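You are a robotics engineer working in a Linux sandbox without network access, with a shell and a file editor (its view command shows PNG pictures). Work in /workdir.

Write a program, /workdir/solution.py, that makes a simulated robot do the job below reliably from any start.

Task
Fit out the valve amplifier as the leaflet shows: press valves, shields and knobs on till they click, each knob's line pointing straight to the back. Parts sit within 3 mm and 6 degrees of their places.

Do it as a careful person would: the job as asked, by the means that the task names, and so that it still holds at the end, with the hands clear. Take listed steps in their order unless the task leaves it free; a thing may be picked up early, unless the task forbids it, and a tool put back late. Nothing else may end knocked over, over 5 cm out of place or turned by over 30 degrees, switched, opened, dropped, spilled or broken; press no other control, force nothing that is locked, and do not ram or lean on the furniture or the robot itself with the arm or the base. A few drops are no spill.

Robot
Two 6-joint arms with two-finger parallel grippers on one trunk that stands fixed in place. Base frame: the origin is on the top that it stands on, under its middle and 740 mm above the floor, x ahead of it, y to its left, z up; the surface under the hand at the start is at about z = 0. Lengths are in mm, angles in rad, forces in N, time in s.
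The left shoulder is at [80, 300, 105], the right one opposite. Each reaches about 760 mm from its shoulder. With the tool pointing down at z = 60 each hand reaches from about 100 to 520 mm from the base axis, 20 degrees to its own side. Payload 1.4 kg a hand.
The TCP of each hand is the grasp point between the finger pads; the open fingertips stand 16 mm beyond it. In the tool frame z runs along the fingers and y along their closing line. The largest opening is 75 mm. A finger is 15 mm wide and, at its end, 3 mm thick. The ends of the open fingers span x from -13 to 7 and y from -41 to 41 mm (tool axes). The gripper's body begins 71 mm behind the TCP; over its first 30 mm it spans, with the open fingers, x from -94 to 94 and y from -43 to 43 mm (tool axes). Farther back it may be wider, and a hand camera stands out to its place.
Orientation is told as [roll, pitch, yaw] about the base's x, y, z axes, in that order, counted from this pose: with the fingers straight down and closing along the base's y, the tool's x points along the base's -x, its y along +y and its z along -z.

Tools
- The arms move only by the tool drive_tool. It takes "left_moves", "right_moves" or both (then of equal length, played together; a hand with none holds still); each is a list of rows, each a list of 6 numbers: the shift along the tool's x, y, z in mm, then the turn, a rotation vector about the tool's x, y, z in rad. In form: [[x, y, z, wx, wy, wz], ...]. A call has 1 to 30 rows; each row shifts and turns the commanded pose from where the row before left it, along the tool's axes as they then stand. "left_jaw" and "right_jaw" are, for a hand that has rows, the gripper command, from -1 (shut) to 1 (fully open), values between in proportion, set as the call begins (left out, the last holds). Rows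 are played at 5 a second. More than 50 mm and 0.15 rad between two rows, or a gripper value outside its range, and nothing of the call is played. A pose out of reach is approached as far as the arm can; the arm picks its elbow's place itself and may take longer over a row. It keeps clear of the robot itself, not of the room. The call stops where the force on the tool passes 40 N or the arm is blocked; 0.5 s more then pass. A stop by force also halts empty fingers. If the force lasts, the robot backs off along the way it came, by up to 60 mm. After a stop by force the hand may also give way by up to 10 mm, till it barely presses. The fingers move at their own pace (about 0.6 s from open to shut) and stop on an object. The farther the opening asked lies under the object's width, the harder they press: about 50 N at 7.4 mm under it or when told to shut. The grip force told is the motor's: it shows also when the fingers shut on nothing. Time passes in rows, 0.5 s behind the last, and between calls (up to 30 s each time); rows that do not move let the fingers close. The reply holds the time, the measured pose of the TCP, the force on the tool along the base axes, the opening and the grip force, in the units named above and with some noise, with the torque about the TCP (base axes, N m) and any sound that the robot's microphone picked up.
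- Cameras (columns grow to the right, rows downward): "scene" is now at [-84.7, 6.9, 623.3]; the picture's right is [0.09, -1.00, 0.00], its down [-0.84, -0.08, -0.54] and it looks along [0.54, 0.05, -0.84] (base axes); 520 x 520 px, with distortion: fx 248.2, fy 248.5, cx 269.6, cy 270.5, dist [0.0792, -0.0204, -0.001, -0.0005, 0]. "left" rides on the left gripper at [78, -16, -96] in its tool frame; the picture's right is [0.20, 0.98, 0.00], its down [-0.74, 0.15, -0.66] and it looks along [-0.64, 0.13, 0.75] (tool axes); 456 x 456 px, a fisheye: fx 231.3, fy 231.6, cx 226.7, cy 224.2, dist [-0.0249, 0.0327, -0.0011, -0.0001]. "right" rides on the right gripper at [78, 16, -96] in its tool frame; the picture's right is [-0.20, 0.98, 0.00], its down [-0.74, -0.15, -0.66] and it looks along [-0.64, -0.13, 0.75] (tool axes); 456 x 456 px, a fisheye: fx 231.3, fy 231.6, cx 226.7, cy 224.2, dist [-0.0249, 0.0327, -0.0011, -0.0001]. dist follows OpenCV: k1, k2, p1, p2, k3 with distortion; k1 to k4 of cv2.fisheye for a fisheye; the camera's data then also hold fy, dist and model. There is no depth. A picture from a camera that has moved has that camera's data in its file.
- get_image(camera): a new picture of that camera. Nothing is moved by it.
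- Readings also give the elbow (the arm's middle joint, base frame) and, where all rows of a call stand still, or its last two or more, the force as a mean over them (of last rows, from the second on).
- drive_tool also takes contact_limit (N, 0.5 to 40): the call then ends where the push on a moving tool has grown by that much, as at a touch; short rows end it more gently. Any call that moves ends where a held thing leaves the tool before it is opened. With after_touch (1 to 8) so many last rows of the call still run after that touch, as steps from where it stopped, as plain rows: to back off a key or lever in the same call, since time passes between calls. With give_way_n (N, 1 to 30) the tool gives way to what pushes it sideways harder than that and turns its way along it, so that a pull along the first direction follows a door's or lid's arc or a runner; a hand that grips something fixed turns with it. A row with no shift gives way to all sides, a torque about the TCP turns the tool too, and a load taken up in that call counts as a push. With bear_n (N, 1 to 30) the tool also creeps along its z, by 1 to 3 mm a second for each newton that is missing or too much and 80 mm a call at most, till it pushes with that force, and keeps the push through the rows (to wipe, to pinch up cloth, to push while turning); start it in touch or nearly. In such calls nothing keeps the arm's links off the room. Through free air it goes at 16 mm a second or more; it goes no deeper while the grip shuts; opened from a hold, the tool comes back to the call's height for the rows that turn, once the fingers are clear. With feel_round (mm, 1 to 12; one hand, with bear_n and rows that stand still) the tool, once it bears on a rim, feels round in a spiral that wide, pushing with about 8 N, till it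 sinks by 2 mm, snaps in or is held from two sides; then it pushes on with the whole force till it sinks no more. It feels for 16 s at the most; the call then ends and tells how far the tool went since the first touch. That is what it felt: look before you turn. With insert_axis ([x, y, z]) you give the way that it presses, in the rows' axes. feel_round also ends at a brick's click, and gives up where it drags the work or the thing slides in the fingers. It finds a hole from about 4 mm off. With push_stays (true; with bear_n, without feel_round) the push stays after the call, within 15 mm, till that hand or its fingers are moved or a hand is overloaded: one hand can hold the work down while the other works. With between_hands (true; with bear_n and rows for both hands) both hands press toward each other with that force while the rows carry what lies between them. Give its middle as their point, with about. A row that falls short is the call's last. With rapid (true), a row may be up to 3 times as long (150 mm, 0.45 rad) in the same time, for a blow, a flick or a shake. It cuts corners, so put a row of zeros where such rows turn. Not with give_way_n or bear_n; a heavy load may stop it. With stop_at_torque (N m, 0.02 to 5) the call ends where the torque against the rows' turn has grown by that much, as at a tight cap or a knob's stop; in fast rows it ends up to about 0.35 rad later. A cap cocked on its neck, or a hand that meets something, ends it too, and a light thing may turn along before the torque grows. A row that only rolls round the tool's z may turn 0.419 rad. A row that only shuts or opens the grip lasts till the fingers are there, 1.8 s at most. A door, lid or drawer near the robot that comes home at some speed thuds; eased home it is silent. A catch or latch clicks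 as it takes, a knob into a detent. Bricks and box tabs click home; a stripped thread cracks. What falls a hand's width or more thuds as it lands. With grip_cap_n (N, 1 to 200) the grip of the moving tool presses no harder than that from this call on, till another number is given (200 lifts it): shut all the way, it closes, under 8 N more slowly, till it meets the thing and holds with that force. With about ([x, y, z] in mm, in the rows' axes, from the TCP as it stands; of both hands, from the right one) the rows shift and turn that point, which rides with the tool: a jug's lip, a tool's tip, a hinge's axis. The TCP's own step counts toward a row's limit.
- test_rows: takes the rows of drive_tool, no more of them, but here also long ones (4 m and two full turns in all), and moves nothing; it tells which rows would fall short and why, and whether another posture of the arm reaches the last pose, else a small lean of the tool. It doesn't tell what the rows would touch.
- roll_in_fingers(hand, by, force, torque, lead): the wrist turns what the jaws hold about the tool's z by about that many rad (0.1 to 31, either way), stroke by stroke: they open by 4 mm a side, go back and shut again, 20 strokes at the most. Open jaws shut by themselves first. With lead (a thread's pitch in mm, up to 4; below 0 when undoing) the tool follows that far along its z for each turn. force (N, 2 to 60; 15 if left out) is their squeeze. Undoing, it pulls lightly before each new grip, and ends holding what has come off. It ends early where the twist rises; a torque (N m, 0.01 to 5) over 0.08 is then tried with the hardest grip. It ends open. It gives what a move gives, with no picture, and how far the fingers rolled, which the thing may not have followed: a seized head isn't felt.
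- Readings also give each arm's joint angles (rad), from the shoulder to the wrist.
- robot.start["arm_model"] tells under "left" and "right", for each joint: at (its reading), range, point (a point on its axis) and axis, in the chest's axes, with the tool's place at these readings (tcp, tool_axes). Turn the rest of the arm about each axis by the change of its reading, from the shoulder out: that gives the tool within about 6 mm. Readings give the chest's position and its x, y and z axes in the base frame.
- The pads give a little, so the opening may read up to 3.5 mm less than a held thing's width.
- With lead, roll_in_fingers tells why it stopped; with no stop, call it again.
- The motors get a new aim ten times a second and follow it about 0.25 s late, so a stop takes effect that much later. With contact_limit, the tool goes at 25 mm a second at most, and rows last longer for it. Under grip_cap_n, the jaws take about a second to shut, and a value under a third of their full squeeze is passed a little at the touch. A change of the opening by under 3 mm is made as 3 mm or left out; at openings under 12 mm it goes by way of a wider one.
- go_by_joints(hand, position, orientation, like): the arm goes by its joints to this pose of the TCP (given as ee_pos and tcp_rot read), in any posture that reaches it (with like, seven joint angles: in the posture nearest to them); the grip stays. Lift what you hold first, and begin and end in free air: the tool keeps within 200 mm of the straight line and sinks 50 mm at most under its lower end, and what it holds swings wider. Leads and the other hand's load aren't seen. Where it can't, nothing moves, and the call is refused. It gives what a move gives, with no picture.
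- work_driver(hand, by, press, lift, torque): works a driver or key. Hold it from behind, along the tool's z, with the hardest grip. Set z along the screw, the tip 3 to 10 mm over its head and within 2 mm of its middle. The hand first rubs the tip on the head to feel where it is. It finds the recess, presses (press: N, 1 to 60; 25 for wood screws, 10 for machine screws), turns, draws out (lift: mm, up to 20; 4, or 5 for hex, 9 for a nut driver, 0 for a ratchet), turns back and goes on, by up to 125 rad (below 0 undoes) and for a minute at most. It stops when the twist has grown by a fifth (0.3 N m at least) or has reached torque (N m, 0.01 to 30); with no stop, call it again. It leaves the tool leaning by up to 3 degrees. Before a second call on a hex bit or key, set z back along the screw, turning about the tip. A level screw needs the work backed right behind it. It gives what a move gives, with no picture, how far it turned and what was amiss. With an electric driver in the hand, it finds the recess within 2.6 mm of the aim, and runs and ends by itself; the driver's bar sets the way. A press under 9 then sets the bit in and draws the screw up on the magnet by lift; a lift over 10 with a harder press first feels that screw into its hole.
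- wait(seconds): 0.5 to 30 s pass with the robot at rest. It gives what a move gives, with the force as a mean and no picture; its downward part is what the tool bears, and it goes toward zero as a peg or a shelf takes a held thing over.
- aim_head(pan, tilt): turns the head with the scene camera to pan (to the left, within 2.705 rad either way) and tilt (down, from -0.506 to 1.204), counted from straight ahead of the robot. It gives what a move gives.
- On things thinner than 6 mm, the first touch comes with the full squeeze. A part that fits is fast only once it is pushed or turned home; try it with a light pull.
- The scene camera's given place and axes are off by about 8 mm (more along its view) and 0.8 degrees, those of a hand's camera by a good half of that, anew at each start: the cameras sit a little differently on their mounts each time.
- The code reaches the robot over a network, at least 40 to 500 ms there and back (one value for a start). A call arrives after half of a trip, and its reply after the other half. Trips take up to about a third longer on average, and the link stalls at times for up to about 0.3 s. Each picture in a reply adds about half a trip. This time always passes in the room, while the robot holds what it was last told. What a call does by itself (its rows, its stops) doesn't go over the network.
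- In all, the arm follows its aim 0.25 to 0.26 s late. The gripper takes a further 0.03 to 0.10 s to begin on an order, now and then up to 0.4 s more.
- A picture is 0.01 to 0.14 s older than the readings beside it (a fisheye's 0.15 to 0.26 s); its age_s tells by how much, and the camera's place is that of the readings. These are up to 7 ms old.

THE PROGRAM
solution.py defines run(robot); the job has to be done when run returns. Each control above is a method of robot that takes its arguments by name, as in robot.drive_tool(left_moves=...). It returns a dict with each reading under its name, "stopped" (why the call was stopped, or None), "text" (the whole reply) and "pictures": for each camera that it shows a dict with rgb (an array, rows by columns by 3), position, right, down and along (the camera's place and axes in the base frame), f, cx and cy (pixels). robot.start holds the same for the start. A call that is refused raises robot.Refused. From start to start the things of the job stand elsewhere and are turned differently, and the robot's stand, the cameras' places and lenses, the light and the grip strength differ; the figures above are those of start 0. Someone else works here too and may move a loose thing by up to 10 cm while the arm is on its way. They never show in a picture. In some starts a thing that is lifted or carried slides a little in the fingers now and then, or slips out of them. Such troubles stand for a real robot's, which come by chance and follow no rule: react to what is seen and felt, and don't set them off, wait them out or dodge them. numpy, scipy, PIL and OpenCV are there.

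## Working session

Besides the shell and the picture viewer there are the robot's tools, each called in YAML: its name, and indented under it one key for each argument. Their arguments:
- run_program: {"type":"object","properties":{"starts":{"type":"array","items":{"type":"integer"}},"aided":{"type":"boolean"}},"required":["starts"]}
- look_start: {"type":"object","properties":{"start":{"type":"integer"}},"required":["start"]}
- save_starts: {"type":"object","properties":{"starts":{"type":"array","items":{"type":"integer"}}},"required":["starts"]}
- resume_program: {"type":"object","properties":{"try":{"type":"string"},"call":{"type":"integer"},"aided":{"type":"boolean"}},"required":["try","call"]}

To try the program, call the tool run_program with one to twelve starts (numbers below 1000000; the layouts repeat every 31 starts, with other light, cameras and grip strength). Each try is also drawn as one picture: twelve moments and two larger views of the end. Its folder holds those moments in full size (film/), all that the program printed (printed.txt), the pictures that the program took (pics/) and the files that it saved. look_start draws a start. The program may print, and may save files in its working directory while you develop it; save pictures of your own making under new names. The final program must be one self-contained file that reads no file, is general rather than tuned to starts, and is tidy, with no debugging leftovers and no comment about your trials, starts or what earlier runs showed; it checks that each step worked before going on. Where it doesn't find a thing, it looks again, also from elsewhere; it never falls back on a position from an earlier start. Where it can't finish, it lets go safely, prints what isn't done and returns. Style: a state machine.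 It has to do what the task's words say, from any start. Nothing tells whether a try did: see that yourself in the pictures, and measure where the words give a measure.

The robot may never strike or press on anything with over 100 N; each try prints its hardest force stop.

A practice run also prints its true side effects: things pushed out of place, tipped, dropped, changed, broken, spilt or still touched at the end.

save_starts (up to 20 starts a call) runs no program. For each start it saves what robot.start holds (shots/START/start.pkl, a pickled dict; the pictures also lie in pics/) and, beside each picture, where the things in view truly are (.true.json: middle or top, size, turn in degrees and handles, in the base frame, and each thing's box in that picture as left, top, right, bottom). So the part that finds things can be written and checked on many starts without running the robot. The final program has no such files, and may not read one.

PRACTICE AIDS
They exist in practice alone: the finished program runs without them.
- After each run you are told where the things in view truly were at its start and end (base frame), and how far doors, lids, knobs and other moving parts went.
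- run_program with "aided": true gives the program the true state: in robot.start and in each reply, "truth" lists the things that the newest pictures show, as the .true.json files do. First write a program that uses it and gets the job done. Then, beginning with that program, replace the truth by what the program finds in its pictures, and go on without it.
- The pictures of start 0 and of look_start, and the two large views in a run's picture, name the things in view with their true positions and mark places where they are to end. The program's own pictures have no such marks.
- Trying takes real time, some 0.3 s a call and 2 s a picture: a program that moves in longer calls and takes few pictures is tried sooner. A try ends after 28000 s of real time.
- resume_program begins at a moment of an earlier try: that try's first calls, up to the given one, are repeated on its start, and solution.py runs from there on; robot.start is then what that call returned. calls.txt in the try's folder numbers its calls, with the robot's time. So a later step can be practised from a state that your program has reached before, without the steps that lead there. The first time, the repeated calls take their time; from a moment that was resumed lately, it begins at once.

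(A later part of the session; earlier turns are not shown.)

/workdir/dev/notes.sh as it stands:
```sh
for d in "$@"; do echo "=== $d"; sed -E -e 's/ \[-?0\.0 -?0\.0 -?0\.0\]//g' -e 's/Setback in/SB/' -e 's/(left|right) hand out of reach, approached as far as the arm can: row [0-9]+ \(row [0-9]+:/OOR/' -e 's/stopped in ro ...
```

```bash
cd /workdir; tail -2 data/net2.log; W=330 bash dev/notes.sh runs/025_start{62,65} | cut -c1-700; for d in runs/025*; do tail -1 $d/notes.txt; done
```

```text
14000 2969s ce 0.251 err 1.36 pooled [1.03 1.53 1.16 1.61]
16000 3254s ce 0.244 err 1.32 pooled [1.   1.48 1.1  1.52]
=== runs/025_start62
SURVEY t=349 found 13 lacking [0, 0, 0, 0, 0] []
#45 t388 rectif [46, 360, 53] [1.7 1.5 -1.5] t0/0 l6@15 seat (shift 5 line_up) | al [0.3 -2.4 -0.1] t1/1 SNAP 19 => [0.0 -1.0 0.0] t0/2
#61 t483 power  [45, 296, 52] [0.4 -0.3 -1.5] t0/0 l7@23 seat | al SNAP 19 => t0/0
#79 t598 power  [48, 236, 51] [1.6 0.6 -1.5] t0/0 l6@15 seat (shift 5 line_up) | al [-0.4 -1.5 -0.3] t1/2 SNAP 23 => t0/1
#97 t708 preamp [-26, 296, 38] [-1.2 1.5 -1.0] t0/0 l7@15 seat (shift 5 line_up) | al [0.9 0.7 -1.5] t2/2 SNAP 21 => t0/0
#113 t809 preamp [-27, 360, 38] [-1.2 1.7 -1.0] t0/0 l6@15 seat (shift 5 line_up) | al [-0.0 -0.1 -0.0] t1/3 SNAP 17 => [-1.0 0.0 0.0] t0/1
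#129 t910 preamp [-24, 234, 38] [0.1 0.1 -1.0] t0/0 l7@15 seat | al [0.8 -0.1 -1.0] t0/1 SNAP 17 => t0/1
#144 t1019 shield [38, -387, 23] [-1.8 0.0 -0.0] t90/90 r22@-52 seat NOWATCH (shift 7 line_up) | al [-1.9 -2.1 -3.7] t4/15 f(0.7,0.2,29.6) f(0.6,1.0,31.0) f(-0.9,2.4,31.3) f(-2.6,3.0,31.3) f(-2.4,3.1,31.3) f(-3.6,1.3,30.6) f(-3.9,0.5,30.3) f(-3.4,3.4,31.3) f(-6.9,2.0,27.0) HEARD(pop press #158) (shift 9 press) LEFT
REVIEW t=1322 ['[-1.0 0.0 -8.0] t0/1']
#165 t1344 shield [0, 54, 87] [0.4 -0.5 -0.9] t0/0 l8@15 seat SNAP 23 => t0/0
#176 t1417 shield [37, -309, 23] [-0.7 0.0 -0.0] t90/90 r23@68 seat | al f(0.9,1.5,6.4) f(1.9,0.5,6.3) f(-0.7,0.3,1.8) LEFT
#190 t1548 shield [0, 0, 88] [0.1 -0.0 -0.2] t0/0 l8@15 seat SNAP 19 => t0/0
#205 t1646 shield [70, -206, 23] [-0.4 -0.1 -0.0] t90/91 r30@112 rest90 toRest PUT [-1.1 -1.7 -0.1] t90/90
#214 t1703 shield [165, -319, 14] [0.1 0.4 -0.0] t90/90 r23@-52 seat (shift 10 lift) toRest (shift 5 put_down) PUT [-4.6 -1.6 3.9] t91/90
#225 t1779 shield [184, -317, 14] [-0.8 0.3 -0.0] t90/90 r25@68 seat | al [0.3 0.2 0.7] t2/2 f(-0.2,-0.1,1.7) LEFT
#237 t1882 shield [0, -55, 88] [0.1 0.5 -0.4] t1/0 r9@15 seat SNAP 19 => t0/0
#247 t1948 knob [-31, -227, 18] [-0.9 -1.1 -0.0] t0/0 y-0 r8@23 seat | al [-0.1 0.4 -0.9] t2/2 y0 SNAP 15 => t0/0 y1
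#265 t2045 knob [-31, -364, 18] [-0.5 0.5 -0.0] t0/0 y0 r7@15 seat | al y-0 SNAP 19 => t0/0 y0
#281 t2146 knob [-31, -272, 18] [-1.0 -0.1 -0.0] t0/0 y1 r7@7 seat | al [0.6 -1.4 -0.9] t0/1 y1 RETRY | al [0.2 -1.5 -1.2] t1/1 y1 SNAP 15 => t0/0 y1
#310 t2286 knob [-102, -330, 12] [1.5 -0.1 -0.2] t93/98 y-97 r87@-112 rest90 (shift 18 lift) toRest PUT [-2.0 -2.8 1.7] t90/98 y-90
#323 t2364 knob [20, -265, 18] [0.3 0.0 -3.0] t56/98 y-151 r13@45 seatSB pick: the knob is not where it was
#331 t2416 knob [19, -265, 19] [-0.8 0.5 -1.5] t62/98 y-147 r14@45 seat | al [-2.4 3.5 2.0] t1/159 y-173 RETRY | al [-2.6 3.8 2.8] t2/154 y-172 RETRY | al [-2.5 2.7 1.8] t2/158 y-173 RETRY | al [-0.1 -0.3 2.5] t2/166 y-174 RETRY | al [0.6 -0.7 -0.7] t2/173 y-175 RETRYSB align: the knob has turned in the fingers
 toRest PUT [7.0 9.3 5.3] t30/180 y-175
#394 t2710 knob [25, -346, 18] [-0.2 -0.2 0.0] t0/180 y-176 r7@7 seat | al [-2.8 1.1 0.0] t0/179 y-174 RETRY | al [-1.1 1.3 0.5] t2/177 y-174 RETRY | al [-0.3 0.0 0.4] t2/178 y-173 RETRY | al [-0.4 0.4 0.2] t2/175 y-173 RETRY | al [-0.7 0.5 0.6] t2/174 y-172 RETRY | al [-1.9 1.1 0.7] t2/171 y-171 RETRY | al [-2.9 1.7 -0.8] t2/17
 | al [-0.8 1.2 1.0] t1/178 y-172 RETRY | al [-1.3 0.5 1.0] t1/178 y-172 RETRY | al [-1.9 0.9 0.8] t2/177 y-172 RETRY | al [-2.4 1.7 1.0] t2/173 y-171 RETRY | al [-2.6 2.2 0.1] t2/172 y-171
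ENOUGH fitted 12
calls 1649 pictures 538 minutes 45 cpu 241
=== runs/025_start65
SURVEY t=286 found 13 lacking [0, 0, 0, 0, 0] []
#46 t324 rectif [42, 357, 53] [-0.0 0.3 -1.5] t0/0 l6@15 seat | al [-0.0 -2.8 -0.3] t0/0 RETRY | al [-0.1 -1.4 0.3] t1/1 SNAP 23 => t0/0
#68 t455 power  [43, 296, 52] [1.2 0.5 -1.5] t0/0 l6@15 seat (shift 4 line_up) | al [0.5 0.0 -0.9] t2/1 SNAP 23 => [0.0 1.0 0.0] t0/1
#90 t581 power  [42, 236, 52] [-0.1 3.4 -1.5] t0/0 l6@15 seat | al [-0.5 -1.9 -1.1] t2/2 SNAP 23 => [0.0 -1.0 0.0] t0/1
#110 t685 preamp [-29, 296, 38] [-1.0 1.3 -1.0] t0/0 l6@15 seat | al [1.2 1.1 -1.2] t1/1 RETRY | al [0.5 0.2 -0.6] t2/2 SNAP 17 => t0/1
#132 t787 preamp [-29, 233, 38] [-0.6 0.4 -1.0] t0/0 l6@15 seat (shift 5 line_up) | al [-0.1 1.1 0.2] t1/3 SNAP 21 => [-1.0 0.0 0.0] t0/2
#153 t881 preamp [-143, 377, 10] [0.1 0.1 0.5] t90/91 l13@60 seat (shift 5 line_up) | al [-1.3 -0.5 0.8] t1/3 SNAP 17 => [-1.0 0.0 0.0] t0/3
#172 t1014 shield [73, -288, 23] [0.2 0.7 -0.0] t90/89 r23@-45 seatSB pick: the shield is not where it was
#179 t1066 shield [71, -204, 23] [1.3 0.4 -0.0] t90/90 r27@68 seat | al [0.8 0.6 0.2] t1/2 f(0.2,0.3,5.3) f(1.0,-2.0,5.3) f(0.2,2.3,6.6) f(0.9,0.4,6.3) f(0.5,0.5,5.0) f(-1.0,1.0,5.1) f(1.7,0.1,5.0) f(-0.1,0.3,5.3) f(0.2,0.7,6.4) f(1.8,0.5,1.2) (shift 4 press)
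  !! press t=1234.9 #193 right q [1.29, 0.26, 0.44, -0.0, -0.83, 0.52] f 17 | the arm was blocked; 
 LEFT
#195 t1269 shield [0, 55, 87] [-0.1 -0.3 -0.6] t0/0 l8@15 seat SNAP 23 => t0/0
#208 t1361 shield [88, -376, 20] [-0.2 1.2 -1.6] t106/105 r32@120 rest90 toRest PUT [1.0 3.3 -0.3] t90/90
#221 t1428 shield [75, -287, 23] [0.1 0.6 0.0] t90/89 r22@-45 seatSB pick: the shield is not where it was
#228 t1477 shield [156, -220, 14] [1.6 0.8 0.0] t90/90 l26@-45 seatSB pick: the left hand does not get to its place
#233 t1548 shield [155, -220, 14] [1.3 1.2 -0.0] t90/90 l27@-45 seat (shift 19 lift) (shift 10 line_up) | al [11.6 6.4 -6.0] t1/27 f(-1.8,-0.2,3.3) f(-0.8,-1.0,4.0) f(-0.0,1.9,3.9) HEARD(pop feel #253) f(1.6,-0.7,-0.0) LEFT
REVIEW t=1727 ['[-30.0 -26.0 20.0] t0/91']
A shield is not where it was.
#261 t1747 shield [0, 0, 92] [1.0 29.0 24.0] t0/90
SEARCH t=1778 #264 lacking [0, 0, 0, 0, 0]
#271 t1840 shield [-1, -29, 68] [0.5 -0.4 0.1] t90/90SB make_plan: no grasp reaches the shield
#276 t1880 shield [0, -29, 69] [0.5 -0.0 0.9] t90/90SB make_plan: no grasp reaches the shield
#283 t1933 shield [0, -29, 68] [0.5 -0.4 0.1] t91/90SB make_plan: no grasp reaches the shield
#288 t1968 shield [-1, -29, 68] [-0.0 -0.4 0.5] t89/90SB make_plan: no grasp reaches the shield
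#293 t2004 shield [-1, -29, 68] [0.5 -0.1 -0.0] t89/90SB make_plan: no grasp reaches the shield
#300 t2039 shield [0, -29, 68] [0.5 -0.4 -0.3] t90/90SB make_plan: no grasp reaches the shield
#305 t2080 shield [75, -287, 23] [0.3 1.1 -0.0] t90/89 r22@-45 seat (shift 5 align) | al [-1.5 -1.1 -4.3] t1/5 f(-0.1,-0.5,1.7) LEFT
#321 t2178 shield [16, 1, 90] [-0.2 -0.4 -0.1] t26/26 l13@45 seat | al [0.1 0.2 -0.4] t2/2 f(0.9,0.1,0.3) SNAP 20 => t0/0
#342 t2301 shield [0, -30, 68] [0.6 -0.2 -0.5] t93/90SB make_plan: no grasp reaches the shield
#349 t2344 shield [-1, -31, 68] [-0.0 -0.7 -0.1] t93/90SB make_plan: no grasp reaches the shield
#356 t2385 shield [-1, -31, 68] [0.2 -0.8 -0.4] t91/90SB make_plan: no grasp reaches the shield
#363 t2421 shield [0, -30, 69] [0.7 -0.2 0.5] t90/90SB make_plan: no grasp reaches the shield
#370 t2462 shield [0, -31, 68] [0.6 -0.6 -0.0] t92/90SB make_plan: no grasp reaches the shield
#377 t2498 shield [0, -30, 68] [0.9 -0.5 0.4] t92/90SB make_plan: no grasp reaches the shield
#384 t2536 shield [-1, -31, 68] [0.3 -0.5 -0.4] t93/90SB make_plan: no grasp reaches the shield
#391 t2577 shield [-1, -30, 68] [0.3 -0.3 0.1] t92/90SB make_plan: no grasp reaches the shield
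#398 t2614 shield [0, -31, 67] [0.7 -0.7 -0.7] t92/90SB make_plan: no grasp reaches the shield
#403 t2643 shield [0, -30, 68] [0.5 -0.5 0.1] t90/90SB make_plan: no grasp reaches the shield
#410 t2678 shield [0, -30, 69] [0.5 -0.4 0.9] t93/90SB make_plan: no grasp reaches the shield
#417 t2723 shield [-1, -30, 68] [0.2 -0.2 -0.2] t92/90SB make_plan: no grasp reaches the shield
#424 t2764 shield [0, -31, 68] [0.7 -0.9 -0.4] t92/90SB make_plan: no grasp reaches the shield
#431 t2810 shield [-1, -31, 68] [0.1 -0.8 0.0] t92/90SB make_plan: no grasp reaches the shield
#438 t2860 shield [-1, -31, 68] [0.1 -0.7 -0.1] t92/90SB make_plan: no grasp reaches the shield
#445 t2903 shield [0, -31, 68] [0.8 -0.9 -0.1] t92/90SB make_plan: no grasp reaches the shield
#452 t2947 shield [-1, -31, 67] [0.4 -1.0 -0.9] t93/90SB make_plan: no grasp reaches the shield
#459 t2991 shield [-1, -31, 69] [0.3 -0.6 0.9] t90/90SB make_plan: no grasp reaches the shield
#464 t3025 shield [0, -30, 68] [0.5 0.2 0.4] t91/90SB make_plan: no grasp reaches the shield
#471 t3067 shield [-1, -30, 68] [0.4 -0.3 -0.0] t91/90SB make_plan: no grasp reaches the shield
#478 t3111 shield [-1, -30, 69] [0.5 0.1 0.8] t91/90SB make_plan: no grasp reaches the shield
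#485 t3150 shield [-1, -30, 68] [0.4 -0.4 -0.2] t92/90SB make_plan: no grasp reaches the shield
#492 t3189 shield [-1, -31, 68] [0.5 -0.5 0.2] t89/90SB make_plan: no grasp reaches the shield
#497 t3224 shield [-1, -30, 68] [-0.1 -0.5 0.4] t91/90SB make_plan: no grasp reaches the shield
#504 t3265 shield [-1, -30, 68] [0.3 -0.4 0.3] t91/90SB make_plan: no grasp reaches the shield
#511 t3312 shield [-1, -31, 68] [0.4 -0.5 -0.1] t91/90SB make_plan: no grasp reaches the shield
#518 t3346 shield [0, -31, 67] [0.7 -0.9 -0.6] t94/90SB make_plan: no grasp reaches the shield
#523 t3380 shield [-1, -30, 69] [0.2 -0.5 1.0] t92/90SB make_plan: no grasp reaches the shield
#528 t3409 shield [-1, -31, 69] [0.2 -0.6 0.6] t92/90SB make_plan: no grasp reaches the shield
#535 t3457 shield [-1, -31, 67] [-0.3 -0.7 -0.6] t94/90SB make_plan: no grasp reaches the shield
#542 t3504 shield [0, -30, 67] [0.9 -0.2 -0.6] t92/90SB make_plan: no grasp reaches the shield
#547 t3534 shield [-1, -31, 68] [0.2 -0.7 0.0] t92/90SB make_plan: no grasp reaches the shield
#554 t3575 shield [-1, -30, 68] [0.4 -0.2 -0.2] t92/90SB make_plan: no grasp reaches the shield
#561 t3614 shield [-1, -31, 68] [0.0 -0.6 -0.3] t92/90SB make_plan: no grasp reaches the shield
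#568 t3654 shield [-1, -30, 69] [-0.1 -0.3 0.8] t91/90SB make_plan: no grasp reaches the shield
ENOUGH fitted 8
calls 1582 pictures 571 minutes 45 cpu 429
calls 1649 pictures 538 minutes 45 cpu 241
calls 1443 pictures 417 minutes 38 cpu 205
calls 1582 pictures 571 minutes 45 cpu 429
calls 1217 pictures 376 minutes 32 cpu 184
calls 1077 pictures 337 minutes 32 cpu 170
calls 1144 pictures 334 minutes 32 cpu 177
calls 965 pictures 332 minutes 29 cpu 180
calls 1538 pictures 375 minutes 40 cpu 201
calls 1079 pictures 327 minutes 32 cpu 173
calls 1185 pictures 383 minutes 34 cpu 198
calls 961 pictures 232 minutes 26 cpu 200
calls 897 pictures 309 minutes 27 cpu 172
```

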